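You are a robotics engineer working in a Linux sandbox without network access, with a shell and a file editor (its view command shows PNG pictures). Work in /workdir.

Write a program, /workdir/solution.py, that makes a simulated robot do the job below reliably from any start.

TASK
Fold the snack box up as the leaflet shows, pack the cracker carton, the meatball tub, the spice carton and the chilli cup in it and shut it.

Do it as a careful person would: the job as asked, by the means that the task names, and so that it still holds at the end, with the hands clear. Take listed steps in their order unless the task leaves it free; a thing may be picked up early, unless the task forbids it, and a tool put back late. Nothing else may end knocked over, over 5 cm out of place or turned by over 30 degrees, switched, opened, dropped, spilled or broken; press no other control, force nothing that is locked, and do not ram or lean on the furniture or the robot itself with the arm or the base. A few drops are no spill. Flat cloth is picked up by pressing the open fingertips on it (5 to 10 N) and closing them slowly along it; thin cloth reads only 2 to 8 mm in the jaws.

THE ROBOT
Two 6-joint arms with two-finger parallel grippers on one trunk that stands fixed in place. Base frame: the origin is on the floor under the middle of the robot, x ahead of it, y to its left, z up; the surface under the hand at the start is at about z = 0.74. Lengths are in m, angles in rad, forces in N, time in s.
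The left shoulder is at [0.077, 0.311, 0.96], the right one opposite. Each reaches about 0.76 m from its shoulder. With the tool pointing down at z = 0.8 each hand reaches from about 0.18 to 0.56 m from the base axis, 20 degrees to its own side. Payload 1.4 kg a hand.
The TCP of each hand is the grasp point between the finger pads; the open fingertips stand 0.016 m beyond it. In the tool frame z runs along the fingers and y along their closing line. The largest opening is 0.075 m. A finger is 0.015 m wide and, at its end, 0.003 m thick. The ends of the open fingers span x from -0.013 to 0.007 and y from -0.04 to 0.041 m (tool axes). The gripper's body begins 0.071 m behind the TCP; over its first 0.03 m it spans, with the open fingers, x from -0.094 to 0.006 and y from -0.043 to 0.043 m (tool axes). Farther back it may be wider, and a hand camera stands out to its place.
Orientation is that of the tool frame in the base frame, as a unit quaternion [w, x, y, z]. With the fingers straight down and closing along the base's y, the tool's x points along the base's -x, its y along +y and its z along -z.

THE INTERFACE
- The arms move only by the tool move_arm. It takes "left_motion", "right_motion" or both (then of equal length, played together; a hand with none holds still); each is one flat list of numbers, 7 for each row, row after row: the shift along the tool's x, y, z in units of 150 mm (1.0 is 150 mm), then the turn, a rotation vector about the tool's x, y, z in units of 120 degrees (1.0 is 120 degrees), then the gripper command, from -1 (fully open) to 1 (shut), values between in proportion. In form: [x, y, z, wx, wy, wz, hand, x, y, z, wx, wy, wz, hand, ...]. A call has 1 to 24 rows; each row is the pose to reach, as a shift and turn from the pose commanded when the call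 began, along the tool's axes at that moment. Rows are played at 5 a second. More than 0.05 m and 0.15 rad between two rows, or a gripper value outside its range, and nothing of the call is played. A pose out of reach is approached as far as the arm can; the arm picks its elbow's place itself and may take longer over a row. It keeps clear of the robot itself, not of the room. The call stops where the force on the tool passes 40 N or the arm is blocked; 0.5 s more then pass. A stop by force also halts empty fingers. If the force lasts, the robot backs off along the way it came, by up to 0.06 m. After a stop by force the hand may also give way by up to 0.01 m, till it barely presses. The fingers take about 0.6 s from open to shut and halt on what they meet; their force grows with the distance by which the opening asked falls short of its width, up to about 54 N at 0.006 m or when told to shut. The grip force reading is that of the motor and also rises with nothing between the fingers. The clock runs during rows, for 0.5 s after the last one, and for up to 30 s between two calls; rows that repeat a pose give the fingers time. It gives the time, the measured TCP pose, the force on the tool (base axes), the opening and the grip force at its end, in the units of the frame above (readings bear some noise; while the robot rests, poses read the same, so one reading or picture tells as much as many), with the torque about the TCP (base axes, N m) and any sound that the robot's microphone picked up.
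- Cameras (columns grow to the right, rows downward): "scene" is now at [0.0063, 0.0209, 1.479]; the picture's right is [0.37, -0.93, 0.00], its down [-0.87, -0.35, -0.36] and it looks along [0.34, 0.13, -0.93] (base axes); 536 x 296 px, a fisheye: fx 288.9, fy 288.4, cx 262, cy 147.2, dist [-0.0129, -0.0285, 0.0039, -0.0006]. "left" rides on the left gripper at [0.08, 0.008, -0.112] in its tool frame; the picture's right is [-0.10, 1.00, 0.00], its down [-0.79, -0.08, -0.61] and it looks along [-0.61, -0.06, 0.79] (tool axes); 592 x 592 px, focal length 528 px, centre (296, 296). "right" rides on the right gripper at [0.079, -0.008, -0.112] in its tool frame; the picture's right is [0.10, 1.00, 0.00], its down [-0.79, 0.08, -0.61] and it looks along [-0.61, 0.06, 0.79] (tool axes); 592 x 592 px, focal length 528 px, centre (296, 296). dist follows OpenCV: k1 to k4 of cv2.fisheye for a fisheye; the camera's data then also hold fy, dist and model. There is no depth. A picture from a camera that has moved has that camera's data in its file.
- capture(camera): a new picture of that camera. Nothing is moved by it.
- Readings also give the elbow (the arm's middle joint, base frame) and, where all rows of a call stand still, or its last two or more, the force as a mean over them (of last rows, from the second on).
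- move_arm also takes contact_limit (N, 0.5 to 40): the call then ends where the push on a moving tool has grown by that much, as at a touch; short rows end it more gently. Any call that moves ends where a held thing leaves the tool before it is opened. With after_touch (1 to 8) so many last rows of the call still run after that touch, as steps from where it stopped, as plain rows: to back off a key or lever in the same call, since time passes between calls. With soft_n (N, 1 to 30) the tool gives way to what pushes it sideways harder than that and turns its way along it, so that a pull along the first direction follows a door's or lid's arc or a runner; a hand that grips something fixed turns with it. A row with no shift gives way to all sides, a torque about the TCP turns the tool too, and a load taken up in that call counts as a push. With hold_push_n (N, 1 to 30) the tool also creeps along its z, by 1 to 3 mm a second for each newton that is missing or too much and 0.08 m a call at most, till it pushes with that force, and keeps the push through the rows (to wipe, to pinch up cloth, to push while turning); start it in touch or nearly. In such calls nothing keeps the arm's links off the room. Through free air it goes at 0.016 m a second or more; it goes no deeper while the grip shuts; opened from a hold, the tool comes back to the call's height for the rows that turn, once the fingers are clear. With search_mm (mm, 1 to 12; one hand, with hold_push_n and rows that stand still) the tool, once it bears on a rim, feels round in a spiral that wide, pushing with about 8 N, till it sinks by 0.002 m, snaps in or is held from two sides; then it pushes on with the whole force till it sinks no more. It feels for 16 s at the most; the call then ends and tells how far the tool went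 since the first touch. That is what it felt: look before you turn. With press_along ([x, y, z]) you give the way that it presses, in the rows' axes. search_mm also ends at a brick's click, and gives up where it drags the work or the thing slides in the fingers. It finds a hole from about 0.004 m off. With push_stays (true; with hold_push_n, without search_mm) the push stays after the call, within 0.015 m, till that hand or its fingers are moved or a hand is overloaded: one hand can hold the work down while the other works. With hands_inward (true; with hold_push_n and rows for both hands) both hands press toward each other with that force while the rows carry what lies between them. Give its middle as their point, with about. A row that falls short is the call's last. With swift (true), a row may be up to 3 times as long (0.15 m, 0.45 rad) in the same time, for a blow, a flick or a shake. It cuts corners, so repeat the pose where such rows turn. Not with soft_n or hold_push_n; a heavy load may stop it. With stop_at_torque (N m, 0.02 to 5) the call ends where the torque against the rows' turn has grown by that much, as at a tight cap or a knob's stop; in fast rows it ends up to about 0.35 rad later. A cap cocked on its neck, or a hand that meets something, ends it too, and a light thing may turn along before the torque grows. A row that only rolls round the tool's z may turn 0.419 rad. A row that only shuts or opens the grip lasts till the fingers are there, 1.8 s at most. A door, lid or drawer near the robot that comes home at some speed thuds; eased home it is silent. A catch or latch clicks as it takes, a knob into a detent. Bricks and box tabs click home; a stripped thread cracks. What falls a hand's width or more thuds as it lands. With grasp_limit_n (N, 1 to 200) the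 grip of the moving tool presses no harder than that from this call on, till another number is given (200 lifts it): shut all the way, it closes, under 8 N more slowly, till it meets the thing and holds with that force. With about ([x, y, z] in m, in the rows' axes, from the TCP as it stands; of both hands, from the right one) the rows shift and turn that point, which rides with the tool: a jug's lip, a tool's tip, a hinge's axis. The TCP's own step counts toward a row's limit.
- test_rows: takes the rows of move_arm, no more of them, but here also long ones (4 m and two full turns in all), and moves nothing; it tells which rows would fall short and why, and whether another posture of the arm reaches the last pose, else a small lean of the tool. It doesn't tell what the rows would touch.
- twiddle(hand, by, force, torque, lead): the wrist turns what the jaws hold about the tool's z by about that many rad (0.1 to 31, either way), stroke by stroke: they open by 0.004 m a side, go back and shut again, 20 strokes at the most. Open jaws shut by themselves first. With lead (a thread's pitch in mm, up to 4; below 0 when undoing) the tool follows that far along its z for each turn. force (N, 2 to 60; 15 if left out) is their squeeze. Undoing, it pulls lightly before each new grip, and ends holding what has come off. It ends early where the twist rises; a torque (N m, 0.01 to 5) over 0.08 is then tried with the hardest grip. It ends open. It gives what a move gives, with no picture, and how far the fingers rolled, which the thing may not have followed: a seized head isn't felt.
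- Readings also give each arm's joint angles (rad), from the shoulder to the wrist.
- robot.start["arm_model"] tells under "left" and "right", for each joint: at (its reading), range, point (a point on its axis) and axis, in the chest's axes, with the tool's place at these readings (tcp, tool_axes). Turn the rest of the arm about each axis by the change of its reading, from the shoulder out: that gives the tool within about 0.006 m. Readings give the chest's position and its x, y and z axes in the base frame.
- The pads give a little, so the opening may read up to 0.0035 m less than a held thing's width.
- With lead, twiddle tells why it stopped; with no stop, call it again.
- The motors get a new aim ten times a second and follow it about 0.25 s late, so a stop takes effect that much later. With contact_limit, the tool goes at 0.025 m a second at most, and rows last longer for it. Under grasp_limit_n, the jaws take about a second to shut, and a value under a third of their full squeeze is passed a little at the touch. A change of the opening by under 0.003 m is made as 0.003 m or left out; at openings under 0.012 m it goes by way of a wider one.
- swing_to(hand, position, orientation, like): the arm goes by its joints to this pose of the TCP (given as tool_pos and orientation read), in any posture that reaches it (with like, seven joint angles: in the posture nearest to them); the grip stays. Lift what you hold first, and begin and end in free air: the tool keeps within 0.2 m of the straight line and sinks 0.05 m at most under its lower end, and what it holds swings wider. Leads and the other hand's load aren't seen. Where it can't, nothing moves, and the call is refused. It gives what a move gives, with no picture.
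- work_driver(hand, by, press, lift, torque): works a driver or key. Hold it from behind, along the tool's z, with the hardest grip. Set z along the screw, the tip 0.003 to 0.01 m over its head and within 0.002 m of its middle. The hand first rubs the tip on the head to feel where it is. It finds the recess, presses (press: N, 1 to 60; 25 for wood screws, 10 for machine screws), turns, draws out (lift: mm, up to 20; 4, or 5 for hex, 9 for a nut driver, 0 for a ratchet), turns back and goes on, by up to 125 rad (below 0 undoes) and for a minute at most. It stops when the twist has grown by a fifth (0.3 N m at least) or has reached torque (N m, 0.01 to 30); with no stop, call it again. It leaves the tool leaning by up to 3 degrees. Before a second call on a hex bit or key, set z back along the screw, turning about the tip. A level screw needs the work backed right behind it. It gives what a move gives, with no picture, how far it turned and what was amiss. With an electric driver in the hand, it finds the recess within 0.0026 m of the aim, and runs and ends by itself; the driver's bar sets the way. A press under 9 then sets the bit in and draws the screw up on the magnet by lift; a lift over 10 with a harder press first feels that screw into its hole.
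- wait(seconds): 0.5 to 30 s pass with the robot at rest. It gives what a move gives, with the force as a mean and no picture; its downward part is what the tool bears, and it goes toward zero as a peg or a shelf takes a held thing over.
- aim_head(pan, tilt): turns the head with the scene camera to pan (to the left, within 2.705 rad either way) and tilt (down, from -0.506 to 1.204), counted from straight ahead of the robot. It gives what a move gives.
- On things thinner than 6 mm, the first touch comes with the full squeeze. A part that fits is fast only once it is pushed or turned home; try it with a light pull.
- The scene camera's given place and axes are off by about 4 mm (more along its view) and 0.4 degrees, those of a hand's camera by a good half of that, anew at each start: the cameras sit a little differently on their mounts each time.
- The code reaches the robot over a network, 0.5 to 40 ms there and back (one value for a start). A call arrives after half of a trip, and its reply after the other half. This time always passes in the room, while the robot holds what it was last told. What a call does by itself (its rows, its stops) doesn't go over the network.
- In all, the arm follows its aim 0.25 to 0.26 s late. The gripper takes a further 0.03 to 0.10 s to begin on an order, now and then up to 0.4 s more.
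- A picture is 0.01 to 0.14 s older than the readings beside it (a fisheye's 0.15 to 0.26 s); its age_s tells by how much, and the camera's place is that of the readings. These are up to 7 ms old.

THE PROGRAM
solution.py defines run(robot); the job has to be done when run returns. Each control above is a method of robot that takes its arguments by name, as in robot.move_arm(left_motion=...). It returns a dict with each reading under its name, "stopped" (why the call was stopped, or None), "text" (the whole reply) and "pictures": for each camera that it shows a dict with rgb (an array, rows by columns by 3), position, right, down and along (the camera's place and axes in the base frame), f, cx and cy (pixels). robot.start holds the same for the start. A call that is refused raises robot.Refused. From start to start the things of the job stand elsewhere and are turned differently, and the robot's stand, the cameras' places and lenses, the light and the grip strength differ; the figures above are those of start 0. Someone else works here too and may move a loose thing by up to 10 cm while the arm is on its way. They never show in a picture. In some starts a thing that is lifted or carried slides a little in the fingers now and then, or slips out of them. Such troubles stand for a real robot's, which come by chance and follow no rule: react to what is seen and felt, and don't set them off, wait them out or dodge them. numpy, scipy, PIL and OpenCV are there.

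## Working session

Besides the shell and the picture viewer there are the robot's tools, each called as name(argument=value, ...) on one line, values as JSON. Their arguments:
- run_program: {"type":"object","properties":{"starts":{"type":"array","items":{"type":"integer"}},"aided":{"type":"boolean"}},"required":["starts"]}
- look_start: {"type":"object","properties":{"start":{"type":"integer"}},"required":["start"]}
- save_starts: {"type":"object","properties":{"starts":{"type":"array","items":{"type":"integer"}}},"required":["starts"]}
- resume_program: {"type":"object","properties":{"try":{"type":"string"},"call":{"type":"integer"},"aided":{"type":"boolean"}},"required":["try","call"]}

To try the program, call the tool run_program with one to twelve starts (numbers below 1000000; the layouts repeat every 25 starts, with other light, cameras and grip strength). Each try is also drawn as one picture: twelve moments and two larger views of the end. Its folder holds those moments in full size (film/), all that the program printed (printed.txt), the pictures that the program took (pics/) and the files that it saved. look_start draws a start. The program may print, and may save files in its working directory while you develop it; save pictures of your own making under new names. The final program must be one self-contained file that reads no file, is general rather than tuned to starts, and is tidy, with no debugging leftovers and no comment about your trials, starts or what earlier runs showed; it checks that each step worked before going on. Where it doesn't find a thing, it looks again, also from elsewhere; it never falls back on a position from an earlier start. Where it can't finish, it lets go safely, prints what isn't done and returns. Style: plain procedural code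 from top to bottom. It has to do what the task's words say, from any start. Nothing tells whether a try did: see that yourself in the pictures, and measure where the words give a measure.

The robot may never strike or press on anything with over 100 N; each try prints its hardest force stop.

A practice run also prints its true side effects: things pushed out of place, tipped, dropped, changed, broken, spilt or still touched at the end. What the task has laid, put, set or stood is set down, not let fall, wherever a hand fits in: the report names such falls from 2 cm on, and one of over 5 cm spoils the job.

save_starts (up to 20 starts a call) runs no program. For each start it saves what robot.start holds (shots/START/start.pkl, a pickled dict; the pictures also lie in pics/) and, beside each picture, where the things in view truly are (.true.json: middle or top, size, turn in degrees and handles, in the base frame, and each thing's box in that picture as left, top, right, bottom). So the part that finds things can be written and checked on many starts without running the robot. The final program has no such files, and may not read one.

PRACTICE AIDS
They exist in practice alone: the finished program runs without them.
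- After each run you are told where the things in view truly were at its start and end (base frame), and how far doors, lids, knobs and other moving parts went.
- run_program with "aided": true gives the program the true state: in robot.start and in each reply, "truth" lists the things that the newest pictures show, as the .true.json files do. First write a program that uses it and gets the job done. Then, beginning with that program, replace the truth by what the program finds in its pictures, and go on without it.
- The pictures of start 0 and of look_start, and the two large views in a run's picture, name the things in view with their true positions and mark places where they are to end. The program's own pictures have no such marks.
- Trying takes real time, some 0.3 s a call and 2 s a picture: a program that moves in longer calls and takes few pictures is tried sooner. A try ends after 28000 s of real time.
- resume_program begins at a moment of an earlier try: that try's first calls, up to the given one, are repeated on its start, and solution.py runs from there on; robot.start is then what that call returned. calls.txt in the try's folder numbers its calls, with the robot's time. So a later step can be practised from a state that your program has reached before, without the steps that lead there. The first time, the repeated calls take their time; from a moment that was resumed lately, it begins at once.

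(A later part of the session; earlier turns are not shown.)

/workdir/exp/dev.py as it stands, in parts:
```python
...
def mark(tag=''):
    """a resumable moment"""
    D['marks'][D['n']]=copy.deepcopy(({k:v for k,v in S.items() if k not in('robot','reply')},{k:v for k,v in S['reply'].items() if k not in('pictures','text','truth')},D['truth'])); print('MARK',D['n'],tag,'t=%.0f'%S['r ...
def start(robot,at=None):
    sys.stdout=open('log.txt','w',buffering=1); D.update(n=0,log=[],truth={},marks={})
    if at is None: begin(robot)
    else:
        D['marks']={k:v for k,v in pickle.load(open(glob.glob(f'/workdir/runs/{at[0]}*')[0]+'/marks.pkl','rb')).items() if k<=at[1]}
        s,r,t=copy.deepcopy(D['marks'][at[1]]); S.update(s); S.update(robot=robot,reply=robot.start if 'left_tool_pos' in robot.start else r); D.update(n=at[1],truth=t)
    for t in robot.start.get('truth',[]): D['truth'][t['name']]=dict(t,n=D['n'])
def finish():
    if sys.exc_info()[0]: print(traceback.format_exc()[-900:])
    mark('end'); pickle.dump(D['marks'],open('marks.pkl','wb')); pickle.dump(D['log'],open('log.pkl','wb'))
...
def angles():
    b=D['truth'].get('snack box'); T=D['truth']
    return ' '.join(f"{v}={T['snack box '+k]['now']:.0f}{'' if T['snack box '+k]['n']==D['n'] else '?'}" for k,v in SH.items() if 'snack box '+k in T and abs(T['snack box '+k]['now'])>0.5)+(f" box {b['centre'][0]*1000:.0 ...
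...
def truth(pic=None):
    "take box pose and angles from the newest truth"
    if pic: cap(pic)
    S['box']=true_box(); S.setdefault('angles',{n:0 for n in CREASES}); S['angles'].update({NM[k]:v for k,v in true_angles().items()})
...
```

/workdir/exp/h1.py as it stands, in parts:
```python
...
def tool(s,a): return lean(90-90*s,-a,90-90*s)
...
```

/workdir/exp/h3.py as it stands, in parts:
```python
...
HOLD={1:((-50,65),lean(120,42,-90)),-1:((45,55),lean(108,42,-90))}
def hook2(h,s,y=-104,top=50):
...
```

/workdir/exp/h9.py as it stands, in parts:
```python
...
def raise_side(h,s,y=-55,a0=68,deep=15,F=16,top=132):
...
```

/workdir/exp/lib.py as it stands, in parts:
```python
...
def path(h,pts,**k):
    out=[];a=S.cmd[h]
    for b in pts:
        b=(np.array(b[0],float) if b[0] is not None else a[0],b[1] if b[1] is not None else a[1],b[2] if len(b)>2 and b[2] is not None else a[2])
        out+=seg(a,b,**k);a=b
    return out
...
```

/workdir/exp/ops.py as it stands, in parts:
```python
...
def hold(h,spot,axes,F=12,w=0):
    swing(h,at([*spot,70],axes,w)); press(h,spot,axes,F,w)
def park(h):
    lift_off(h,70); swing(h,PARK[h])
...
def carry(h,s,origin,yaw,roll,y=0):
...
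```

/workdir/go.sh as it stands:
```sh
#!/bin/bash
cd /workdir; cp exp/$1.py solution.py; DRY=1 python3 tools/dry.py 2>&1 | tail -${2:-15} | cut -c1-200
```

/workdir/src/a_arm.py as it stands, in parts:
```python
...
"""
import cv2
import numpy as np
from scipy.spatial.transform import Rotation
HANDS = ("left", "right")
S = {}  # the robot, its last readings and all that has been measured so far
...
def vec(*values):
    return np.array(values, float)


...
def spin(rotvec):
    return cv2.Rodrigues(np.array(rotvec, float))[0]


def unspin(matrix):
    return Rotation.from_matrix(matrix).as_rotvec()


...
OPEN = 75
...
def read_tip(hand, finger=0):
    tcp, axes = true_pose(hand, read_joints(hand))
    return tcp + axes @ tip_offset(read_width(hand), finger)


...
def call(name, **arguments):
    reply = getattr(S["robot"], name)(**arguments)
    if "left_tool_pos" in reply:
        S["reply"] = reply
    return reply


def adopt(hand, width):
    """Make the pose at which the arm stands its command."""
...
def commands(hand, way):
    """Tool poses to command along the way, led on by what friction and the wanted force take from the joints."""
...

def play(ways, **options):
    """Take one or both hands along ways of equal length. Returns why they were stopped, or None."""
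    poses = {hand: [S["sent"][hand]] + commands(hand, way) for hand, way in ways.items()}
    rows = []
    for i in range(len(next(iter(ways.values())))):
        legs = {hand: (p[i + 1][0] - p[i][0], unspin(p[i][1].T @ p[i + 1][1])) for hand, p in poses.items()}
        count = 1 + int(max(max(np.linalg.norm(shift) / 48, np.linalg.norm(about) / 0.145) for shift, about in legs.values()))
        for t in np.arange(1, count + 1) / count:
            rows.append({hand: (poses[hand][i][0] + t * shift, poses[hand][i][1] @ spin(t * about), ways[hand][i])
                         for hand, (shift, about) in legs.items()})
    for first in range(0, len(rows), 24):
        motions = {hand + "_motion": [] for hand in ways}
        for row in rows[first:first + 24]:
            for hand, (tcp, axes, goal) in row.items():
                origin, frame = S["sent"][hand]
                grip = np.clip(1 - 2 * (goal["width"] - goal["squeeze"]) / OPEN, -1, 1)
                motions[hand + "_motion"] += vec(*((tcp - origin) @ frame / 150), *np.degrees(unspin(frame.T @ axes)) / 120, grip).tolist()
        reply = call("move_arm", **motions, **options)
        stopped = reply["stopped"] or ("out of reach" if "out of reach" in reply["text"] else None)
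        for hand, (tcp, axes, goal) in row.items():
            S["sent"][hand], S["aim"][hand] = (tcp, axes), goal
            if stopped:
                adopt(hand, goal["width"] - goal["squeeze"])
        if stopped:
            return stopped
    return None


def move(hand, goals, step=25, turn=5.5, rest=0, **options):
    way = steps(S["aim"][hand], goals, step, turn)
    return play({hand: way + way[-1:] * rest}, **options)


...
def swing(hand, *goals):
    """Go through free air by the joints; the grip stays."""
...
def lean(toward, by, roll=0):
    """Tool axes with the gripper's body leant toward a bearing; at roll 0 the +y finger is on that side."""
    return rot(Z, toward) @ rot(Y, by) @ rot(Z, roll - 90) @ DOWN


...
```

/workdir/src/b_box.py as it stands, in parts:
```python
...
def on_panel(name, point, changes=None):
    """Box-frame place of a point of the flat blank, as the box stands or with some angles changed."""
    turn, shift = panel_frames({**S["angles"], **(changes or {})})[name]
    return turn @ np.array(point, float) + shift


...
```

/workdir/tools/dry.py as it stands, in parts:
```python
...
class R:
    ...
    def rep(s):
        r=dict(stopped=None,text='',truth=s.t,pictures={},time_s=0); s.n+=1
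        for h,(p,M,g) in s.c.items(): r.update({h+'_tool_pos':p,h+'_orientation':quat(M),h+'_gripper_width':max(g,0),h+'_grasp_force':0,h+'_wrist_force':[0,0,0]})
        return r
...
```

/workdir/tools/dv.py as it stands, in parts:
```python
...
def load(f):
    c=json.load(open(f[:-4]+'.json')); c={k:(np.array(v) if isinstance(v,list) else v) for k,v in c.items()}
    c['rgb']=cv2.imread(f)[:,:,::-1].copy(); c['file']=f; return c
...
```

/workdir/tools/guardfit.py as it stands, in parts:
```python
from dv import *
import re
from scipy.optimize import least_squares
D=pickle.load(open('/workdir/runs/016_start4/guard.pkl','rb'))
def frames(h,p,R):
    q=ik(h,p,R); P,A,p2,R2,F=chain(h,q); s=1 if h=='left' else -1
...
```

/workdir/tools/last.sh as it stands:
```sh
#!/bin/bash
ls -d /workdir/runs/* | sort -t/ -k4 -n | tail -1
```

```bash
cd /workdir; for f in h1 h3 h4 h6 h7 h9; do echo "#### $f"; cat exp/$f.py; done; cat tools/lg.sh
```

```text
#### h1
import sys; sys.path.insert(0,'/workdir/exp')
from ops import *
def tool(s,a): return lean(90-90*s,-a,90-90*s)
def hook(h,s,y=-104,top=50):
    o=s; i=-s; w=66
    g=at([s*145,y,22],tool(s,-4),w,o); swing(h,dict(g,tip=g['tip']+40*Z))
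    move(h,[g],rest=2,grasp_limit_n=7.5)
    move(h,[at([s*145,y,1],tool(s,-4),w,o),at([s*145,y,0],tool(s,-4),w,o,(0,0,-3))],step=7); rep(h,'down',o)
    z=to_box(read_tip(h,o))[2]
    work({h:[at([s*135,y,z],tool(s,-4),w,o,(0,0,-2))]},firm=4); rep(h,'in',o)
    p=to_box(read_tip(h,o)); p[2]=z
    way=[at(p,tool(s,-4),w,o,(0,0,-3),w)]+[at(p+[-s*(w-2.5*k),0,2],tool(s,a),w-2.5*k,i,(0,0,-F),w) for k,(a,F) in enumerate(((-3.5,2),(-2.7,5),(-1.9,9),(-1,12),(0,12),(1,12),(1,12),(1,12),(1,12),(1,12)))]
    play({h:way+way[-1:]*3}); rep(h,'shut',i)
    if read_width(h)<41: raise Exception('missed')
    p=to_box(read_tip(h,o)); p[2]=z+2
    move(h,[at(p-[s*43,0,2],tool(s,1),43,i,(0,0,-9),43)],step=4,rest=2,grasp_limit_n=22); rep(h,'hook',i)
    for k in range(3):
        if read_width(h)>43.5: move(h,[S['aim'][h]],rest=2); rep(h,'hook',i)
    if not 41<read_width(h)<44: raise Exception('no hook')
    p=to_box(read_tip(h,i)); p[2]=z+1
    move(h,[at(p,tool(s,6),43,i,(0,0,-12),43)],turn=3); rep(h,6,i)
    for a in(12,25,40,top):
        move(h,[at(p+Z*a/12,tool(s,a),43,i,(0,0,-8 if a<20 else -2),43)],turn=4); rep(h,a,i)
    p=to_box(read_tip(h,i))
    move(h,[at(p+Z,tool(s,top),43,i,0*Z,43)],rest=1); rep(h,'light',i)
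    move(h,[at(p+2*Z,tool(s,top),48,i),at(p+[-s*3,0,6],tool(s,top),50,i),at(p+[-s*12,0,25],tool(s,top),50,i),at(p+[-s*12,0,55],tool(s,10),50,i)],step=10); print('rest',angles()); truth()
    return True
def squeeze(h,s,y=0,Fd=16,top=46):
    i=-s; name='far side' if s>0 else 'near side'; th=np.radians(S['angles'][name]); L=49; e=L*np.cos(th); u=min(25,70-e); x=91.5-u
    move(h,[at([s*x,y,60],tool(s,0),75,i)],rest=1,grasp_limit_n=30)
    move(h,[at([s*x,y,5],tool(s,0),75,i),at([s*x,y,2],tool(s,0),75,i,(0,0,-Fd))],step=10); rep(h,'in',i)
    p=to_box(read_tip(h,i)); p[2]=2; w=75
    while S['reply'][h+'_grasp_force']<3 and w>60:
        w-=3.1; move(h,[at(p,tool(s,0),w,i,(0,0,-Fd))],rest=1); rep(h,'touch',i)
    u=read_width(h)-e+0.5
    def width(a):
        a=np.radians(a); return u*np.cos(a)+L*np.sqrt(1-min(1,np.sin(th)+u/L*np.sin(a))**2)-1.5
    for a in(14,24,32,39,top):
        move(h,[at(p,tool(s,a),width(a),i,(0,0,-Fd))],turn=4); rep(h,a,i)
    p=to_box(read_tip(h,i)); p[2]=3
    for w in(35,20,2):
        move(h,[at(p,tool(s,top),w,i,(0,0,-7),4)],step=5,rest=1); rep(h,'shut',i); p=to_box(read_tip(h,i)); p[2]=3
    move(h,[at(p,tool(s,-8),2,i,(0,0,-1),10)]); rep(h,'back',i)
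    move(h,[at(p,tool(s,-8),20,0)],rest=1); move(h,[at(p+[s*10,0,65],tool(s,-5),30,0)]); print('rest',angles()); truth()
def run(robot):
    start(robot,('053',47)); h='right'
    try:
        squeeze(h,1); mark('up')
        if S['angles']['far side']>60: carry(h,1,vec(420,-235,740),0,0)
        if hook(h,-1): mark('hooked'); squeeze(h,-1); mark('up')
    except Exception as e: print('FAIL',e)
    finally: finish()
#### h3
import sys; sys.path.insert(0,'/workdir/exp')
from h1 import *
HOLD={1:((-50,65),lean(120,42,-90)),-1:((45,55),lean(108,42,-90))}
def hook2(h,s,y=-104,top=50):
    o=s; i=-s; w=66
    g=at([s*145,y,22],tool(s,-4),w,o); swing(h,dict(g,tip=g['tip']+40*Z))
    hold('left',*HOLD[s]); rep('left','hold')
    move(h,[g],rest=2,grasp_limit_n=7.5)
    move(h,[at([s*145,y,1],tool(s,-4),w,o),at([s*145,y,0],tool(s,-4),w,o,(0,0,-3))],step=7); rep(h,'down',o)
    z=to_box(read_tip(h,o))[2]
    work({h:[at([s*138,y,z],tool(s,-4),w,o,(-2*s,0,-2))]},firm=3,close=3); rep(h,'in',o)
    p=to_box(read_tip(h,o)); p[2]=z
    way=[at(p,tool(s,-4),w,o,(0,0,-3),w)]+[at(p+[-s*(w-2.5*k),0,2],tool(s,a),w-2.5*k,i,(0,0,-F),w) for k,(a,F) in enumerate(((-3.5,2),(-2.7,5),(-1.9,9),(-1,12),(0,12),(1,12),(1,12),(1,12),(1,12),(1,12)))]
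    play({h:way+way[-1:]*3}); rep(h,'shut',i)
    if read_width(h)<41: raise Exception('missed')
    p=to_box(read_tip(h,o)); p[2]=z+2
    move(h,[at(p-[s*43,0,2],tool(s,1),43,i,(0,0,-9),43)],step=4,rest=2,grasp_limit_n=22); rep(h,'hook',i)
    for k in range(3):
        if read_width(h)>43.5: move(h,[S['aim'][h]],rest=2); rep(h,'hook',i)
    if not 41<read_width(h)<44: raise Exception('no hook')
    p=to_box(read_tip(h,i)); p[2]=z+1
    move(h,[at(p,tool(s,6),43,i,(0,0,-12),43)],turn=3); rep(h,6,i)
    for a in(12,25,40,top):
        move(h,[at(p+Z*a/12,tool(s,a),43,i,(0,0,-8 if a<20 else -2),43)],turn=4); rep(h,a,i)
    p=to_box(read_tip(h,i))
    move(h,[at(p+Z,tool(s,top),43,i,0*Z,43)],rest=1); rep(h,'light',i)
    up=-tool(s,top)[:,2]
    move(h,[at(p+2*up,tool(s,top),48,i),at(p+10*up,tool(s,top-3),50,i),at(p+20*up+8*Z,tool(s,top-12),50,i),at(p+20*up+45*Z,tool(s,10),50,i)],step=10); print('rest',angles()); truth()
    return True
def run(robot):
    start(robot,('055',85)); h='right'
    try:
        hook2(h,-1); mark('hooked')
        sweep(h,'near side',30,180); park('left'); truth('scene'); mark('near up')
    except Exception as e: print('FAIL',e)
    finally: finish()
#### h4
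import sys; sys.path.insert(0,'/workdir/exp')
from ops import *
EARHOLD={'far front ear':((-70,170),lean(120,42,-90)),'near front ear':((70,170),lean(90,42,0)),'far back ear':((30,50),lean(120,30,0)),'near back ear':((50,50),lean(105,42,0))}
def ear(end,t,top=138):
    h='right'; s=ENDS[end]; name=f"{end} {'front' if t>0 else 'back'} ear"; side=end+' side'; now=S['angles'][side]
    G=lambda a,w=2,sq=4,sd=86,u=118:pinching(name,(s*u,t*120),facing(-s*X,-t*Z),{side:sd,name:a},w,sq)
    a0=S['angles'][name]
    swing(h,G(a0,30,0,now,158)); hold('left',*EARHOLD[name]); rep('left','hold')
    move(h,[G(a0,30,0,now,155),G(a0,30,0,now)],step=20)
    move(h,[G(a0,2,4,now)],rest=2,grasp_limit_n=25); rep(h,'pinch')
    for a in(45,90,top):
        move(h,[G(b) for b in np.linspace(a0,a,8)[1:]],turn=8); rep(h,a); a0=a
    move(h,[G(b) for b in np.linspace(a0,85,8)[1:]],turn=8); rep(h,'back')
    move(h,[G(85,20,0),G(85,20,0),G(85,20,0,86,160)],step=20); park('left'); truth('scene'); print('rest',angles())
def run(robot):
    start(robot,('056',127)); h='right'
    try:
        carry(h,-1,vec(385,-235,740),0,180)
        ear('near',1); mark('ear'); ear('far',1); mark('ears'); cap('right')
    except Exception as e: print('FAIL',e)
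    finally: finish()
#### h6
import sys; sys.path.insert(0,'/workdir/exp')
from ops import *
def wallgrip(s,y,ly,closing,a,w=2,sq=4,F=(0,0,0),z=25,up=0):
    R=rot(Y,s*(90-a))@tilted(0,ly,closing); p=on_panel('far side' if s>0 else 'near side',(s*(90.5+z),y,1),{('far side' if s>0 else 'near side'):a})
    return at(p+up*Z,R,w,0,F,sq)
def iw(fw,wt,w_,ly,w,u=172,x=0,lx=-30,F=0,off=1):
    ch={'front wall':fw,'wall top':wt,'inner wall':w_}
    p=on_panel('inner wall',(x,u,-off),ch); n=on_panel('inner wall',(x,u,1-off),ch)-p
    return at(p,tilted(lx,ly,90),w,-1,F*n)
def fw(a,ly,r=42,x=0,lx=-30):
    return at(on_panel('front wall',(x,81.5+r,-3),{'front wall':a}),tilted(lx,ly,90),0)
def run(robot):
    start(robot,('059',174)); h='right'; l='left'
    try:
        G=lambda a,**k:wallgrip(1,-50,-22,0,a,**k)
        move(h,[G(70,F=(0,0,-14))],step=10); rep(h,'down')
        def go(P,**k):
            m=both(l,steps(S['aim'][l],P,14,8),close=4,**k); cap('left')
            if m>14: raise Exception('stuck')
        T=lambda y,z,ly:at([0,y,z],tilted(-30,ly,90),0)
        go([T(164,18,42),T(151,35,42)]); go([T(131,55,40)]); go([T(113,68,36)]); go([T(95,74,33)]); go([T(75,76,30)]); mark('fw')
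        move(h,[G(88,F=(0,0,-14))],step=10); rep(h,'up')
        for P in ([(90,35,25,25,0,168)],[(90,55,35,20,15,168)],[(90,75,42,15,30,168)],[(90,90,50,8,40,170)],[(90,90,70,0,30,172)],[(90,90,90,0,25,172)]):
            go([iw(*p,off=3) for p in P],firm=8)
        mark('rolled'); cap('scene')
    except Exception as e: print('FAIL',e)
    finally: finish()
#### h7
import sys; sys.path.insert(0,'/workdir/exp')
from h6 import *
def run(robot):
    start(robot,('061',202)); h='right'; l='left'
    try:
        G=lambda a,**k:wallgrip(1,-50,-22,0,a,**k)
        move(h,[G(88,F=(0,0,-16))],step=10); rep(h,'up')
        def sig(s,ly,w,F,u=172): 
            wt=min(90,0.85*s); return iw(90,wt,s-wt,ly,w,u,F=F,off=1.5)
        move(l,[sig(15,28,0,2,174)]); rep(l,'',-1)
        for P in ([(28,28,5,3),(45,22,25,3)],[(60,16,45,5),(75,10,55,5)],[(90,5,55,6)]):
            m=shove(l,[sig(*p) for p in P],most=12)
        for k in range(2):
            for F in (3,1,0): move(l,[sig(88,5,55,F)]); rep(l,F,-1)
            shove(l,[sig(95,3,55,4)],most=8)
        for P in ([(105,0,50,4)],[(118,0,47,5)]):
            m=shove(l,[sig(*p) for p in P],most=10)
            if m>14: raise Exception('stuck')
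        R=tilted(-30,0,90)
        for z,w,F in((28,36,6),(22,27,4),(17,18,3),(15,9,2)):
            move(l,[at([0,83,z],R,w,1,(0,0,-F))],step=5,rest=1,grasp_limit_n=40); rep(l,w,1); cap('left')
        move(l,[at([0,83,15],R,9,1,(0,0,-2),9)],rest=3); rep(l,w,1); cap('left')
        mark('rolled')
        move(l,[at([0,92,15],R,30,1)],rest=2); rep(l,'open',1); cap('left'); move(l,[at([0,92,80],R,30,1)]); cap('left'); print(angles()); 
        move(h,[G(88,w=30,sq=0)],rest=2); move(h,[G(88,w=30,sq=0,up=50)]); truth('scene'); print(angles()); mark('free')
    except Exception as e: print('FAIL',e)
    finally: finish()
#### h9
import sys; sys.path.insert(0,'/workdir/exp')
from h3 import *
def raise_side(h,s,y=-55,a0=68,deep=15,F=16,top=132):
    name='far side' if s>0 else 'near side'; phi=S['angles'][name]
    T=lambda a:tool(s,a-90); up=lambda a:-T(a)[:,2]
    edge=lambda p:on_panel(name,(s*140.4,y,0),{name:p})
    W=lambda p:deep*np.tan(np.radians(a0-p))+2/np.cos(np.radians(a0-p))
    g=lambda p,w,sq=0,out=0,lift=0,f=0:at(edge(p)-(deep-lift)*up(a0)+out*s*T(a0)[:,1],T(a0),w,s,(0,0,-f),sq)
    swing(h,g(phi,45,0,8,45)); move(h,[g(phi,45,0,8,25),g(phi,45,0,8),g(phi,W(phi)+8,0,1)],step=10,rest=1,grasp_limit_n=50); rep(h,'set',s)
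    for ps in np.array_split(np.linspace(phi,a0,9),3):
        play({h:[g(p,W(p),3,f=1.5) for p in ps]}); rep(h,'%.0f'%ps[-1],s)
    P=lambda a,w=2,sq=5,f=(0,0,-2),t=None:at(on_panel(name,(s*(140.4-deep),y,0),{name:a}),T(t or a),w,s,f,sq)
    move(h,[P(a0)],rest=1); rep(h,'shut',s)
    move(h,[P(a) for a in np.linspace(a0,top,7)[1:]]); rep(h,'top',s)
    push=lambda n,d:n*vec(-s*np.sin(np.radians(d)),0,-np.cos(np.radians(d)))
    move(h,[P(top,2,5,push(7,30)),P(top+2,22,0,push(10,30))]); rep(h,'open',s)
    move(h,[P(top+5,25,0,push(11,27),105)]); rep(h,'upright',s)
    move(h,[P(146,25,0,push(F,20),100)],rest=1); rep(h,'press',s)
    move(h,[P(135,25,0,push(5,25),100),P(115,30,0,(0,0,0),95),P(85,35,0,(0,0,0),90)],step=8); rep(h,'back',s)
    move(h,[at([s*108,y,70],T(90),35,s)]); print('rest',angles())
def run(robot):
    start(robot,('058',102)); h='right'
    try:
        raise_side(h,-1); park('left'); truth('scene'); mark('near up')
    except Exception as e: print('FAIL',e)
    finally: finish()
#!/bin/bash
cat $(/workdir/tools/last.sh)/log.txt | sed 's/[A-Za-z]*=-\?[0-9]*? //g; s/ t0//; s/ r tip//; s/  */ /g' | cut -c1-${1:-220}
```

```bash
cd /workdir; cat > exp/i1.py <<'EOF'
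import sys; sys.path.insert(0,'/workdir/exp')
from h9 import *
import h3
h3.HOLD.update({-1:((0,95),lean(112,33,0)),1:((40,95),lean(120,25,0))})
def run(robot):
    start(robot,('055',85)); h='right'
    try:
        hook2(h,-1,top=47); mark('hooked')
        raise_side(h,-1,top=128); park('left'); truth('scene'); mark('near up')
        carry(h,-1,vec(372,-235,740),0,180); mark('carried')
        hold('left',*h3.HOLD[1])
        raise_side(h,1,a0=S['angles']['far side']+0.1); park('left'); truth('scene'); mark('far up')
    except Exception as e: print('FAIL',e)
    finally: finish()
EOF
./go.sh i1 12
```

```text
(no output)
```

resume_program(try="055_start4", call=85, aided=true)

```text
start 4: the program ran to its end; ended at 226 s after 65 calls; force stops 0; side effects: none; picture: runs/066_start4/film.png
truly, at the start (base frame, m): snack box middle [0.392, -0.187, 0.741], turned -180.0 degrees; cracker carton middle [0.344, 0.103, 0.761], turned 144.0 degrees; snack box inside top [0.392, -0.189, 0.743], turned -180.0 degrees; meatball tub middle [0.513, 0.233, 0.762], turned 144.0 degrees; spice carton middle [0.437, 0.128, 0.76], turned 144.0 degrees; chilli cup middle [0.414, 0.225, 0.761], turned 144.0 degrees; snack box right front ear middle [0.275, -0.08, 0.741], turned to -0.0 degrees (shut 90.0, open 0.0); snack box right side middle [0.275, -0.187, 0.741], turned to 0.0 degrees (shut 90.0, open 0.0); goods board middle [0.426, 0.173, 0.746], turned 144.0 degrees; snack box front wall middle [0.391, -0.081, 0.741], turned to -0.0 degrees (shut 90.0, open 0.0); snack box wall top middle [0.391, -0.053, 0.741], turned to -0.0 degrees (shut 90.0, open 0.0); snack box inner wall middle [0.391, -0.025, 0.741], turned to -0.0 degrees (shut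 90.0, open 0.0); snack box right back ear middle [0.276, -0.293, 0.741], turned to 0.0 degrees (shut 90.0, open 0.0); snack box back wall middle [0.392, -0.293, 0.741], turned to -0.0 degrees (shut 90.0, open 0.0); snack box left front ear middle [0.507, -0.079, 0.741], turned to -0.0 degrees (shut 90.0, open 0.0); snack box left side middle [0.508, -0.186, 0.741], turned to 0.0 degrees (shut 90.0, open 0.0)
truly, at the end (base frame, m): snack box middle [0.335, -0.23, 0.742], turned 174.0 degrees; cracker carton middle [0.344, 0.103, 0.761], turned 144.0 degrees; snack box inside top [0.335, -0.232, 0.743], turned 174.0 degrees; meatball tub middle [0.513, 0.233, 0.762], turned 144.0 degrees; spice carton middle [0.437, 0.128, 0.76], turned 144.0 degrees; chilli cup middle [0.414, 0.225, 0.761], turned 144.0 degrees; snack box left side middle [0.435, -0.24, 0.765], turned to 69.4 degrees (shut 90.0, open 0.0); snack box left back ear middle [0.424, -0.346, 0.764], turned to -1.2 degrees (shut 90.0, open 0.0); snack box left front ear middle [0.448, -0.134, 0.763], turned to -6.5 degrees (shut 90.0, open 0.0); snack box back wall middle [0.324, -0.336, 0.742], turned to -0.1 degrees (shut 90.0, open 0.0); snack box left lid wing middle [0.419, -0.45, 0.742], turned to 1.1 degrees (shut 90.0, open 0.0); snack box front wall middle [0.345, -0.125, 0.741], turned to 0.0 degrees (shut 90.0, open 0.0); snack box leaflet middle [0.694, -0.284, 0.873], turned -102.0 degrees; snack box lid middle [0.314, -0.437, 0.741], turned to 0.1 degrees (shut 90.0, open 0.0); snack box wall top middle [0.348, -0.097, 0.742], turned to 0.8 degrees (shut 90.0, open 0.0); snack box right side middle [0.239, -0.221, 0.766], turned to 77.8 degrees (shut 90.0, open 0.0)
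truly, parts that move: snack box right front ear turns from 90 (shut) to 0 (open) degrees: -0 at the start, -6.5 to 1.1 on the way, -0.7 at the end; snack box right side turns from 90 (shut) to 0 (open) degrees: 0 at the start, 0 to 139.6 on the way, 77.8 at the end; snack box front wall turns from 90 (shut) to 0 (open) degrees: -0 at the start, -0 to 0.6 on the way, 0 at the end; snack box wall top turns from 90 (shut) to 0 (open) degrees: -0 at the start, -0 to 0.8 on the way, 0.8 at the end; snack box inner wall turns from 90 (shut) to 0 (open) degrees: -0 at the start, -0 to -0 on the way, -0 at the end; snack box right back ear turns from 90 (shut) to 0 (open) degrees: 0 at the start, -6.7 to 0.6 on the way, -0.6 at the end; snack box back wall turns from 90 (shut) to 0 (open) degrees: -0 at the start, -2.6 to 0.1 on the way, -0.1 at the end; snack box left front ear turns from 90 (shut) to 0 (open) degrees: -0 at the start, -17.9 to -0 on the way, -6.5 at the end
```

```bash
cd /workdir; tools/lg.sh
```

```text
89 hold l tip [-2.5 98. -1.1] F [ -0.1 -0.2 -11.5] w 0.0 33.1 | Sf=75 Efn=1 Eff=-1 box 418 -235 1 y0
91 down [-147.5 -102.9 -0.7] F [ 0. -0.2 -1.5] w 65.7 0.2 | Sf=75 Efn=1 Eff=-1 box 418 -235 1 y0
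95 in [-145.6 -101.9 -0.2] F [ 1.1 -0. -5.8] w 65.5 0.0 | Sf=75 Efn=1 Eff=-1 box 418 -235 0 y0
96 shut [ -89.4 -104.7 1.7] F [ -0.9 -0.1 -10.2] w 51.6 7.0 | Sn=2 Sf=75 Efn=1 Eff=-1 box 417 -235 0 y0
97 hook [ -96.1 -105.2 -1.3] F [-0.2 -0.1 -8.8] w 42.6 19.6 | Sf=75 Efn=1 Eff=-1 box 418 -235 1 y0
98 6 [ -96. -104.4 -1.3] F [ -0.3 -0.3 -10.6] w 42.6 18.9 | Sn=5 Sf=75 Efn=1 Eff=-1 box 418 -235 1 y0
99 12 [ -95.9 -104.1 -0.5] F [-0.4 -0.7 -5.7] w 42.6 19.2 | Sn=11 Sf=75 Efn=1 Eff=-1 box 418 -235 1 y0
100 25 [ -95.2 -103.3 0.9] F [-0.1 -0.6 -1.1] w 42.4 18.8 | Sn=24 Sf=75 Efn=1 Eff=-1 Ebn=-1 box 418 -235 1 y0
101 40 [ -94.7 -103.3 2.8] F [-0.1 -0.7 -1.2] w 42.4 19.6 | Sn=39 Sf=75 Efn=1 Eff=-1 Ebn=-2 BW=-2 box 418 -235 1 y0
102 47 [ -94.7 -103.3 3.4] F [-0.3 -0.6 -1.8] w 42.4 18.7 | Sn=46 Sf=75 Efn=1 Eff=-1 Ebn=-2 FW=1 BW=-2 box 418 -235 1 y0 t1
103 light [ -94.7 -103. 4. ] F [ 0.1 -0.4 0.6] w 42.4 18.9 | Sn=46 Sf=75 Efn=1 Eff=-1 Ebn=-2 FW=1 BW=-3 box 418 -235 1 y0 t1
rest Sn=21 Sf=75 Efn=1 Eff=-1 Ebn=1 WT=1 box 418 -234 1 y0
MARK 104 hooked t=136
106 set [-133.4 -55.9 2. ] F [-1.5 -0.4 3.6] w 26.8 0.2 | Sn=21 Sf=75 Efn=1 Eff=-1 Ebn=1 WT=1 box 418 -234 1 y0
107 33 [-122.2 -54.4 16.9] F [ 3.9 1.6 -10.1] w 11.2 5.6 | Sn=38 Sf=75 Efn=1 Eff=-1 Ebn=1 WT=1 box 419 -233 1 y1
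 >> 108 stopped in row 3 (right hand): the held thing left the tool; the commanded pose is now the measured one
109 50 [-108.4 -54.1 29.9] F [ 0. 0. -0.] w 5.0 7.1 | Sn=56 Sf=75 Efn=1 Eff=-1 Ebn=1 WT=1 box 422 -233 1 y1 t1
110 68 [-105.6 -53.7 31. ] F [-2. -1.1 2.2] w 2.2 43.6 | Sn=67 Sf=75 Efn=1 Eff=-1 Ebn=1 WT=1 box 419 -234 1 y0
111 shut [-105.2 -54.5 31.9] F [ 0. -0.1 -1.9] w 2.2 43.2 | Sn=67 Sf=75 Efn=1 Eff=-1 Ebn=1 WT=1 box 418 -234 1 y0
112 top [-70.7 -54.2 27.6] F [ 0.1 -0.3 -1.2] w 2.2 42.4 | Sn=127 Sf=75 Eff=-1 Ebn=1 WT=1 box 420 -235 1 y0
113 open [-56.8 -55.7 19.6] F [ 3.4 0.1 -7.4] w 22.9 3.2 | Sn=136 Sf=75 Efn=-2 Eff=-1 Ebn=-2 Ebf=-1 WT=1 box 429 -236 0 y0
114 upright [-49.7 -56.9 21.1] F [ 3.2 -0.2 -6.7] w 26.2 2.0 | Sn=138 Sf=75 Efn=-4 Eff=-1 Ebn=-4 Ebf=-1 WT=1 box 438 -237 0 y-2
115 press [-49.3 -57.2 19.4] F [ 4.5 0.2 -13.6] w 26.4 2.8 | Sn=140 Sf=75 Efn=-6 Eff=-1 Ebn=-7 Ebf=-1 WT=1 box 438 -237 0 y-2
116 back [-96.3 -54.2 34. ] F [-0.3 -0.4 1.7] w 36.0 0.0 | Sn=78 Sf=75 Efn=-1 Eff=-1 Ebn=-1 WT=1 box 439 -237 1 y-2
rest Sn=78 Sf=75 Efn=-1 Eff=-1 Ebn=-1 WT=1 box 439 -237 1 y-2
MARK 120 near up t=166
125 held [-92.9 -2.8 20.8] F [-0. 0.6 0.7] w 19.2 0.1 | Sn=78 Sf=75 Efn=-1 Eff=-1 Ebf=-1 WT=1 box 439 -237 1 y-2
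127 moved [-91.9 -0.6 22.5] F [ 0.1 -0.1 -0.5] w 2.5 17.3 | Sn=90 Sf=75 Efn=-1 Eff=-1 Ebf=-1 WT=1 box 372 -235 1 y0
Sn=78 Sf=75 Efn=-1 Eff=-1 Ebn=-1 Ebf=-1 WT=1 box 372 -235 1 y0
MARK 129 carried t=183
 >> 130 left hand out of reach, approached as far as the arm can: row 23 (row 23: the arm would meet the other arm; short by 0.025 m and 0.017 rad)
136 set [101.5 -53.8 33.5] F [-0. -0.3 0.4] w 9.2 0.1 | Sn=78 Sf=75 Efn=-1 Eff=-1 Ebf=-1 WT=1 Wf=1 box 372 -235 1 y0
137 75 [100.3 -56.2 33.2] F [ 0. -0. -1.2] w 1.9 51.8 | Sn=78 Sf=75 Efn=-1 Eff=-1 Ebf=-1 WT=1 Wf=1 box 372 -235 1 y0
138 75 [100.2 -54.6 33.2] F [ 0.1 -0.1 -1. ] w 1.9 51.8 | Sn=78 Sf=75 Efn=-1 Eff=-1 Ebf=-1 WT=1 Wf=1 box 372 -235 1 y0
139 75 [100.4 -55.6 33.3] F [ 0.1 0.1 -1.7] w 1.9 51.9 | Sn=78 Sf=75 Efn=-1 Eff=-1 Ebf=-1 WT=1 Wf=1 box 372 -235 1 y0
140 shut [100.9 -54.3 33.7] F [ 0. -0. -1.9] w 1.9 51.8 | Sn=78 Sf=75 Efn=-1 Eff=-1 Ebf=-1 WT=1 Wf=1 box 372 -235 1 y0
141 top [ 69.1 -55.7 27.1] F [ 1.6 0.7 -4.1] w 1.9 52.3 | Sn=78 Sf=132 Efn=-1 Eff=-18 Ebn=-1 Ebf=-1 WT=1 Wf=1 box 372 -235 0 y0
 >> 142 stopped in row 4 (right hand): the arm was blocked (hand on something outside); the commanded pose is now the measured one
143 open [ 82. -56.5 43.8] F [ 0. -0.1 -0.2] w 22.1 0.1 | Sn=78 Sf=87 Efn=-1 Eff=-5 Ebf=-1 WT=1 Wf=1 box 350 -234 1 y-2
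144 upright [ 19.4 -55.3 3.5] F [-1.7 0.8 -7.5] w 25.3 0.0 | Sf=94 Efn=-1 Eff=-8 Ebn=-1 Ebf=-1 WT=1 Wf=1 box 316 -216 0 y-15
145 press [ 12. -55.3 0.6] F [-2.1 0.6 -9.9] w 25.3 1.0 | Sf=90 Efn=-1 Eff=-8 Ebn=-1 Ebf=-1 WT=1 Wf=1 box 310 -214 0 y-16
146 back [ 92.1 -56.1 33.9] F [0.3 0.2 0.2] w 34.7 0.4 | Sn=78 Sf=70 Efn=-1 Eff=-7 Ebf=-1 WT=1 Wf=1 box 334 -230 1 y-6
rest Sn=78 Sf=69 Efn=-1 Eff=-6 Ebf=-1 WT=1 Wf=1 box 335 -230 1 y-6
MARK 150 far up t=226
MARK 150 end t=226
```

```bash
cd /workdir; cat > tools/hl.py <<'EOF'
import sys,glob,pickle; sys.path.insert(0,'/workdir/exp')
from dev import *
run=sorted(glob.glob('/workdir/runs/'+(sys.argv[3] if len(sys.argv)>3 else '')+'*'))[-1]
L=pickle.load(open(run+'/log.pkl','rb')); M=pickle.load(open(run+'/marks.pkl','rb')); S.update(M[max(M)][0])
for e in L:
    if int(sys.argv[1])<=e['n']<=int(sys.argv[2]) and 'left_tool_pos' in e:
        S['reply']=e; b=e['truth']['snack box']
        print(e['n'],'t %.1f'%e['time_s'],'L',read_tip('left'),e['left_wrist_force'],'R',read_tip('right'),e['right_wrist_force'],'box',[round(1000*c) for c in b['centre']],b['yaw'])
EOF
python3 tools/hl.py 110 116; cat tools/pl.py; cat tmp/p1.py
```

```text
110 t 146.9 L [ 417.3 -139.8  743.8] [-0.4, 0.3, 0.4] R [ 313.4 -287.7  771.4] [-4.1, -0.2, 2.1] box [419, -234, 742] 180.0
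111 t 147.8 L [ 417.2 -139.7  743.7] [-0.7, 1.0, 0.7] R [ 313.8 -288.5  772.3] [2.5, -0.1, -3.8] box [418, -234, 742] 180.0
112 t 150.8 L [ 417.2 -139.7  743.6] [-0.6, -0.3, 0.0] R [ 348.2 -288.2  766.9] [-5.1, 0.1, 3.3] box [420, -235, 742] 180.0
113 t 152.4 L [ 417.1 -139.6  743.5] [-0.8, -0.1, 0.7] R [ 370.5 -289.9  752.9] [-7.6, 0.3, 9.0] box [429, -236, 741] -180.0
114 t 154.0 L [ 417.1 -139.6  743.4] [0.2, 0.1, 0.4] R [ 381.2 -291.   758.7] [0.3, 1.2, 6.0] box [438, -237, 741] 178.0
115 t 155.2 L [ 417.1 -139.5  743.4] [-0.7, 1.3, 0.1] R [ 381.9 -291.3  757.9] [-0.8, 0.5, 11.3] box [438, -237, 741] 178.0
116 t 157.8 L [ 417.1 -139.5  743.3] [1.0, 1.0, 0.5] R [ 339.7 -288.2  774.1] [3.0, 0.9, -1.1] box [439, -237, 742] 178.0
"""planning helpers"""
import sys; sys.path[:0]=['/workdir/exp','/workdir/tools']
from dev import *
import guard as G
S.update(errors={h:np.zeros(24) for h in HANDS},box=(vec(390,-240,740),0),angles={n:0 for n in CREASES})
def gp(g): return tcp_of(g)/1000,g['axes'],g['width']/1000
def gap(l,r):
    try: return G.armgap(gp(l),gp(r))
    except TypeError: return -99
def body(h,g):
    try: return G.bodygap(h,*gp(g))
    except TypeError: return -99
def low(h,g):
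    "lowest point of the hand's capsules other than fingers, above table"
    E=G.caps(h,*gp(g)); return (E[4:,:,2].min(1)-G.X[4:,6]).min()-740
def info(h,g): return '%5.2f b%3.0f z%3.0f'%(spare(h,g),body(h,g),low(h,g) if body(h,g)>-99 else -99)
import itertools
def cmd(h,g):
    "aim displaced as commanded with its force"
    q=joints_for(h,g); q=q+leverage(h,q,g['width'],g['finger'])@g['force']/STIFFNESS
    t,a=links(h,q)[3:]; return aim(t+a[:,2]*16,a,g['width'])
def holders(h,path,spots,towards,bys,rolls,width=0,F=12,top=5):
    out=[]
    for s,t,b,r in itertools.product(spots,towards,bys,rolls):
        g=at([*s,2],lean(t,b,r),width,0,(0,0,-F)); sp=spare(h,g)
        if sp<0.08: continue
        c=cmd(h,g)
        gp_=min(min(gap(x,p) if h=='left' else gap(p,x) for x in(g,c)) for p in path)
        out.append((round(min(gp_,body(h,c),low(h,g)+10,200*sp)),s,t,b,r,round(gp_),round(sp,2),round(low(h,g))))
    out.sort(key=lambda o:-o[0])
    for o in out[:top]: print(o)
import sys; sys.path.insert(0,'/workdir/tools')
from pl import *
from h1 import tool
for s,bx in((-1,415),(1,365)):
    S['box']=(vec(bx,-235,740),0); n='far side' if s>0 else 'near side'
    path=[at(on_panel(n,(s*125,-62,0),{n:a}),tool(s,a-90),25,s) for a in(68,90,110,132)]+[at([s*95,-104,3],tool(s,a),50,-s) for a in(0,25,50)]
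    print([round(spare('right',g),2) for g in path],[round(body('right',g)) for g in path])
    holders('left',path,[(x,y) for x in(-40,0,40,70) for y in(50,72,95)],(90,105,120,135),(25,33,42),(-90,0,90),top=8)
```

```bash
cd /workdir; python3 - <<'EOF'
s=open('src/a_arm.py').read()
a=s.index('def play(ways'); b=s.index('def move(hand')
s=s[:a]+'''def play(ways, persist=0, **options):
    """Take one or both hands along ways of equal length. Returns why they were stopped, or None.

    With persist, they go on that many times when something slips between the jaws.
    """
    poses = {hand: [S["sent"][hand]] + commands(hand, way) for hand, way in ways.items()}
    rows, places = [], []
    for i in range(len(next(iter(ways.values())))):
        legs = {hand: (p[i + 1][0] - p[i][0], unspin(p[i][1].T @ p[i + 1][1])) for hand, p in poses.items()}
        count = 1 + int(max(max(np.linalg.norm(shift) / 48, np.linalg.norm(about) / 0.145) for shift, about in legs.values()))
        for t in np.arange(1, count + 1) / count:
            places.append(i)
            rows.append({hand: (poses[hand][i][0] + t * shift, poses[hand][i][1] @ spin(t * about), ways[hand][i])
                         for hand, (shift, about) in legs.items()})
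    for first in range(0, len(rows), 24):
        motions = {hand + "_motion": [] for hand in ways}
        for row in rows[first:first + 24]:
            for hand, (tcp, axes, goal) in row.items():
                origin, frame = S["sent"][hand]
                grip = np.clip(1 - 2 * (goal["width"] - goal["squeeze"]) / OPEN, -1, 1)
                motions[hand + "_motion"] += vec(*((tcp - origin) @ frame / 150), *np.degrees(unspin(frame.T @ axes)) / 120, grip).tolist()
        reply = call("move_arm", **motions, **options)
        stopped = reply["stopped"] or ("out of reach" if "out of reach" in reply["text"] else None)
        if stopped:
            where = re.search(r"stopped in row (\\d+)", reply["text"])
            last = first + (int(where[1]) if where else len(rows[first:first + 24])) - 1
            recover({hand: goal for hand, (_, _, goal) in rows[min(last, len(rows) - 1)].items()})
            if persist and "left the tool" in reply["text"]:
                return play({hand: way[places[min(last, len(rows) - 1)]:] for hand, way in ways.items()}, persist - 1, **options)
            return stopped
        for hand, (tcp, axes, goal) in row.items():
            S["sent"][hand], S["aim"][hand] = (tcp, axes), goal
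    return None


def recover(reached):
    """A stop takes the load off both hands; the one that had no part in it bears on again."""
    bearing_on = {hand: [goal] for hand, goal in S["aim"].items() if hand not in reached and goal["force"].any()}
    for hand in HANDS:
        goal = reached.get(hand, S["aim"][hand])
        adopt(hand, goal["width"] - goal["squeeze"])
    if bearing_on:
        play(bearing_on)


'''+s[b:]
s=s.replace('import cv2\n','import re\n\nimport cv2\n',1)
open('src/a_arm.py','w').write(s)
EOF
cat > exp/i2.py <<'EOF'
import sys; sys.path.insert(0,'/workdir/exp')
from h3 import *
import h3
h3.HOLD.update({-1:((0,95),lean(112,33,0)),1:((40,95),lean(120,25,0))})
def raise_side(h,s,y=-55,a0=68,deep=15,F=16,top=132,holder=False):
    name='far side' if s>0 else 'near side'; phi=S['angles'][name]; a0=max(a0,phi)
    T=lambda a:tool(s,a-90); up=lambda a:-T(a)[:,2]
    edge=lambda p:on_panel(name,(s*140.4,y,0),{name:p})
    W=lambda p:deep*np.tan(np.radians(a0-p))+2/np.cos(np.radians(a0-p))
    g=lambda p,w,sq=0,out=0,lift=0,f=0:at(edge(p)-(deep-lift)*up(a0)+out*s*T(a0)[:,1],T(a0),w,s,(0,0,-f),sq)
    swing(h,g(phi,45,0,8,45))
    if holder: hold('left',*h3.HOLD[s])
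    move(h,[g(phi,45,0,8,25),g(phi,45,0,8),g(phi,W(phi)+8,0,1)],step=10,rest=1,grasp_limit_n=50); rep(h,'set',s)
    if a0>phi:
        for ps in np.array_split(np.linspace(phi,a0,9),3):
            play({h:[g(p,W(p),3,f=1.5) for p in ps]},persist=2); rep(h,'%.0f'%ps[-1],s)
    P=lambda a,w=2,sq=5,f=(0,0,-2),t=None:at(on_panel(name,(s*(140.4-deep),y,0),{name:a}),T(t or a),w,s,f,sq)
    move(h,[P(a0)],rest=1); rep(h,'shut',s)
    move(h,[P(a) for a in np.linspace(a0,top,7)[1:]]); rep(h,'top',s)
    push=lambda n,d:n*vec(-s*np.sin(np.radians(d)),0,-np.cos(np.radians(d)))
    move(h,[P(top,2,5,push(7,30)),P(top+2,22,0,push(10,30))]); rep(h,'open',s)
    move(h,[P(top+5,25,0,push(11,27),105)]); rep(h,'upright',s)
    move(h,[P(146,25,0,push(F,20),100)],rest=1); rep(h,'press',s)
    move(h,[P(135,25,0,push(5,25),100),P(115,30,0,(0,0,0),95),P(85,35,0,(0,0,0),90)],step=8); rep(h,'back',s)
    move(h,[at([s*108,y,70],T(90),35,s)]); print('rest',angles())
def run(robot):
    start(robot,('066',104)); h='right'
    try:
        raise_side(h,-1,top=128); park('left'); truth('scene'); mark('near up')
        carry(h,-1,vec(372,-235,740),0,180); mark('carried')
        raise_side(h,1,holder=True); park('left'); truth('scene'); mark('far up')
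    except Exception as e: print('FAIL',e)
    finally: finish()
EOF
./go.sh i2 12
```

```text
(no output)
```

resume_program(try="066_start4", call=104, aided=true)

```text
start 4: the program ran to its end; ended at 222 s after 44 calls; force stops 0; side effects: none; picture: runs/067_start4/film.png
truly, at the start (base frame, m): snack box middle [0.392, -0.187, 0.741], turned -180.0 degrees; cracker carton middle [0.344, 0.103, 0.761], turned 144.0 degrees; snack box inside top [0.392, -0.189, 0.743], turned -180.0 degrees; meatball tub middle [0.513, 0.233, 0.762], turned 144.0 degrees; spice carton middle [0.437, 0.128, 0.76], turned 144.0 degrees; chilli cup middle [0.414, 0.225, 0.761], turned 144.0 degrees; snack box right front ear middle [0.275, -0.08, 0.741], turned to -0.0 degrees (shut 90.0, open 0.0); snack box right side middle [0.275, -0.187, 0.741], turned to 0.0 degrees (shut 90.0, open 0.0); goods board middle [0.426, 0.173, 0.746], turned 144.0 degrees; snack box front wall middle [0.391, -0.081, 0.741], turned to -0.0 degrees (shut 90.0, open 0.0); snack box wall top middle [0.391, -0.053, 0.741], turned to -0.0 degrees (shut 90.0, open 0.0); snack box inner wall middle [0.391, -0.025, 0.741], turned to -0.0 degrees (shut 90.0, open 0.0); snack box right back ear middle [0.276, -0.293, 0.741], turned to 0.0 degrees (shut 90.0, open 0.0); snack box back wall middle [0.392, -0.293, 0.741], turned to -0.0 degrees (shut 90.0, open 0.0); snack box left front ear middle [0.507, -0.079, 0.741], turned to -0.0 degrees (shut 90.0, open 0.0); snack box left side middle [0.508, -0.186, 0.741], turned to 0.0 degrees (shut 90.0, open 0.0)
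truly, at the end (base frame, m): snack box middle [0.37, -0.233, 0.742], turned 179.0 degrees; cracker carton middle [0.344, 0.103, 0.761], turned 144.0 degrees; snack box inside top [0.37, -0.234, 0.743], turned 179.0 degrees; meatball tub middle [0.513, 0.233, 0.762], turned 144.0 degrees; spice carton middle [0.437, 0.128, 0.76], turned 144.0 degrees; chilli cup middle [0.414, 0.225, 0.761], turned 144.0 degrees; snack box left back ear middle [0.462, -0.341, 0.766], turned to -0.7 degrees (shut 90.0, open 0.0); snack box left side middle [0.465, -0.235, 0.766], turned to 82.0 degrees (shut 90.0, open 0.0); snack box back wall middle [0.367, -0.339, 0.742], turned to -0.0 degrees (shut 90.0, open 0.0); snack box left front ear middle [0.471, -0.128, 0.765], turned to -8.5 degrees (shut 90.0, open 0.0); snack box left lid wing middle [0.471, -0.445, 0.742], turned to 1.2 degrees (shut 90.0, open 0.0); snack box lid middle [0.365, -0.44, 0.741], turned to 0.0 degrees (shut 90.0, open 0.0); snack box front wall middle [0.372, -0.126, 0.742], turned to -0.0 degrees (shut 90.0, open 0.0); snack box right back ear middle [0.271, -0.336, 0.765], turned to -0.8 degrees (shut 90.0, open 0.0); snack box right side middle [0.273, -0.23, 0.766], turned to 78.9 degrees (shut 90.0, open 0.0); snack box leaflet middle [0.692, -0.283, 0.873], turned -102.0 degrees
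truly, parts that move: snack box right front ear turns from 90 (shut) to 0 (open) degrees: -0 at the start, -8.9 to 1.1 on the way, -0.9 at the end; snack box right side turns from 90 (shut) to 0 (open) degrees: 0 at the start, 0 to 141.1 on the way, 78.9 at the end; snack box front wall turns from 90 (shut) to 0 (open) degrees: -0 at the start, -0 to 0.7 on the way, -0 at the end; snack box wall top turns from 90 (shut) to 0 (open) degrees: -0 at the start, -0 to 0.8 on the way, 0.8 at the end; snack box inner wall turns from 90 (shut) to 0 (open) degrees: -0 at the start, -0 to -0 on the way, -0 at the end; snack box right back ear turns from 90 (shut) to 0 (open) degrees: 0 at the start, -9 to 0.6 on the way, -0.8 at the end; snack box back wall turns from 90 (shut) to 0 (open) degrees: -0 at the start, -2.6 to -0 on the way, -0 at the end; snack box left front ear turns from 90 (shut) to 0 (open) degrees: -0 at the start, -22.9 to -0 on the way, -8.5 at the end
```

```bash
cd /workdir; tools/lg.sh | sed 's/Ebf=-1 //; s/WT=1 //; s/Wf=1 //'
```

```text
106 set [-132.9 -55.2 2. ] F [-2.2 -0.9 4.9] w 26.8 0.0 | Sn=21 Sf=75 Efn=1 Eff=-1 Ebn=1 box 418 -234 1 y0
107 33 [-122.4 -54.7 16.3] F [ 3.4 1.3 -9. ] w 10.9 17.9 | Sn=39 Sf=75 Efn=1 Eff=-1 Ebn=1 box 418 -234 0 y1
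 >> 108 stopped in row 3 (right hand): the held thing left the tool; the commanded pose is now the measured one
112 50 [-111.2 -55.5 26. ] F [-3.6 -1.1 3.4] w 5.6 10.3 | Sn=55 Sf=75 Efn=1 Eff=-1 Ebn=1 box 421 -233 1 y1
113 68 [-103.3 -55.4 30.9] F [-3.3 -1. 4.6] w 2.4 36.9 | Sn=67 Sf=75 Efn=1 Eff=-1 Ebn=1 box 420 -234 1 y1
114 shut [-103.8 -55.4 31.4] F [-2.6 -0.8 2.4] w 2.2 37.1 | Sn=66 Sf=75 Efn=1 Eff=-1 Ebn=1 BW=-1 box 420 -234 1 y1
115 top [-70.7 -54.9 26.7] F [ 0.3 -0.2 -0.7] w 2.2 36.9 | Sn=127 Sf=75 Efn=1 Eff=-1 Ebn=1 box 420 -234 0 y1
116 open [-64.1 -54.3 20.9] F [ 4.5 -0.1 -7.5] w 23.1 3.9 | Sn=137 Sf=75 Efn=-2 Eff=-1 Ebn=-2 box 420 -234 0 y1
117 upright [-64. -56. 21.9] F [ 4.5 -0.4 -6.7] w 26.6 3.3 | Sn=138 Sf=75 Efn=-5 Eff=-1 Ebn=-6 box 420 -234 0 y1
118 press [-62.9 -56.3 19.9] F [ 5.3 0.1 -14.5] w 26.6 2.6 | Sn=141 Sf=75 Efn=-9 Eff=-1 Ebn=-9 box 420 -234 0 y1
119 back [-96.6 -54.6 34.5] F [ 0.1 -0.1 -0.2] w 34.7 0.5 | Sn=82 Sf=75 Efn=-1 Eff=-1 Ebn=-1 box 420 -234 1 y1
rest Sn=79 Sf=75 Efn=-1 Eff=-1 Ebn=-1 box 420 -234 1 y1
MARK 123 near up t=168
128 held [-92.4 0.4 21.3] F [ 0.1 -0.1 0.4] w 18.9 0.0 | Sn=79 Sf=75 Efn=-1 Ebn=-1 box 420 -234 1 y1
130 moved [-92.4 0.3 22.1] F [-0.6 0.1 0.2] w 2.5 17.6 | Sn=90 Sf=75 Efn=-1 Ebn=-1 box 372 -234 1 y0
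Sn=79 Sf=75 Efn=-1 Eff=-1 Ebn=-1 box 372 -234 1 y0
MARK 132 carried t=184
138 set [101.4 -53.3 33.6] F [ 0. -0.3 0.4] w 10.0 0.2 | Sn=79 Sf=75 Efn=-1 Eff=-1 box 372 -234 1 y0
139 shut [100.8 -55.9 33.3] F [ 0.1 0.1 -2.4] w 1.9 51.9 | Sn=79 Sf=75 Efn=-1 Eff=-1 box 372 -234 1 y0
140 top [ 68.7 -55.3 27.3] F [ 1.6 0.5 -3.6] w 1.9 51.9 | Sn=79 Sf=132 Efn=-1 Eff=-16 Ebn=-1 box 372 -234 0 y0
141 open [ 61.3 -53.9 19.3] F [-4.4 -0.1 -7.8] w 22.8 3.8 | Sn=79 Sf=137 Efn=-1 Eff=-20 Ebn=-1 Ebf=-3 box 371 -233 0 y-1
142 upright [ 59.6 -53.4 20.1] F [-4.5 -0.2 -9. ] w 26.4 3.6 | Sn=79 Sf=139 Efn=-1 Eff=-21 Ebn=-1 Ebf=-6 box 370 -233 0 y-1
143 press [ 56.4 -53.4 17.6] F [ -4.4 -0.2 -12.9] w 26.2 3.5 | Sn=79 Sf=141 Efn=-1 Eff=-23 Ebn=-1 Ebf=-10 box 370 -233 0 y-1
144 back [ 95.4 -54.7 34.3] F [0.1 0.1 0. ] w 36.0 0.0 | Sn=79 Sf=83 Efn=-1 Eff=-8 box 370 -233 1 y-1
rest Sn=79 Sf=82 Efn=-1 Eff=-8 box 370 -233 1 y-1
MARK 148 far up t=222
MARK 148 end t=222
```

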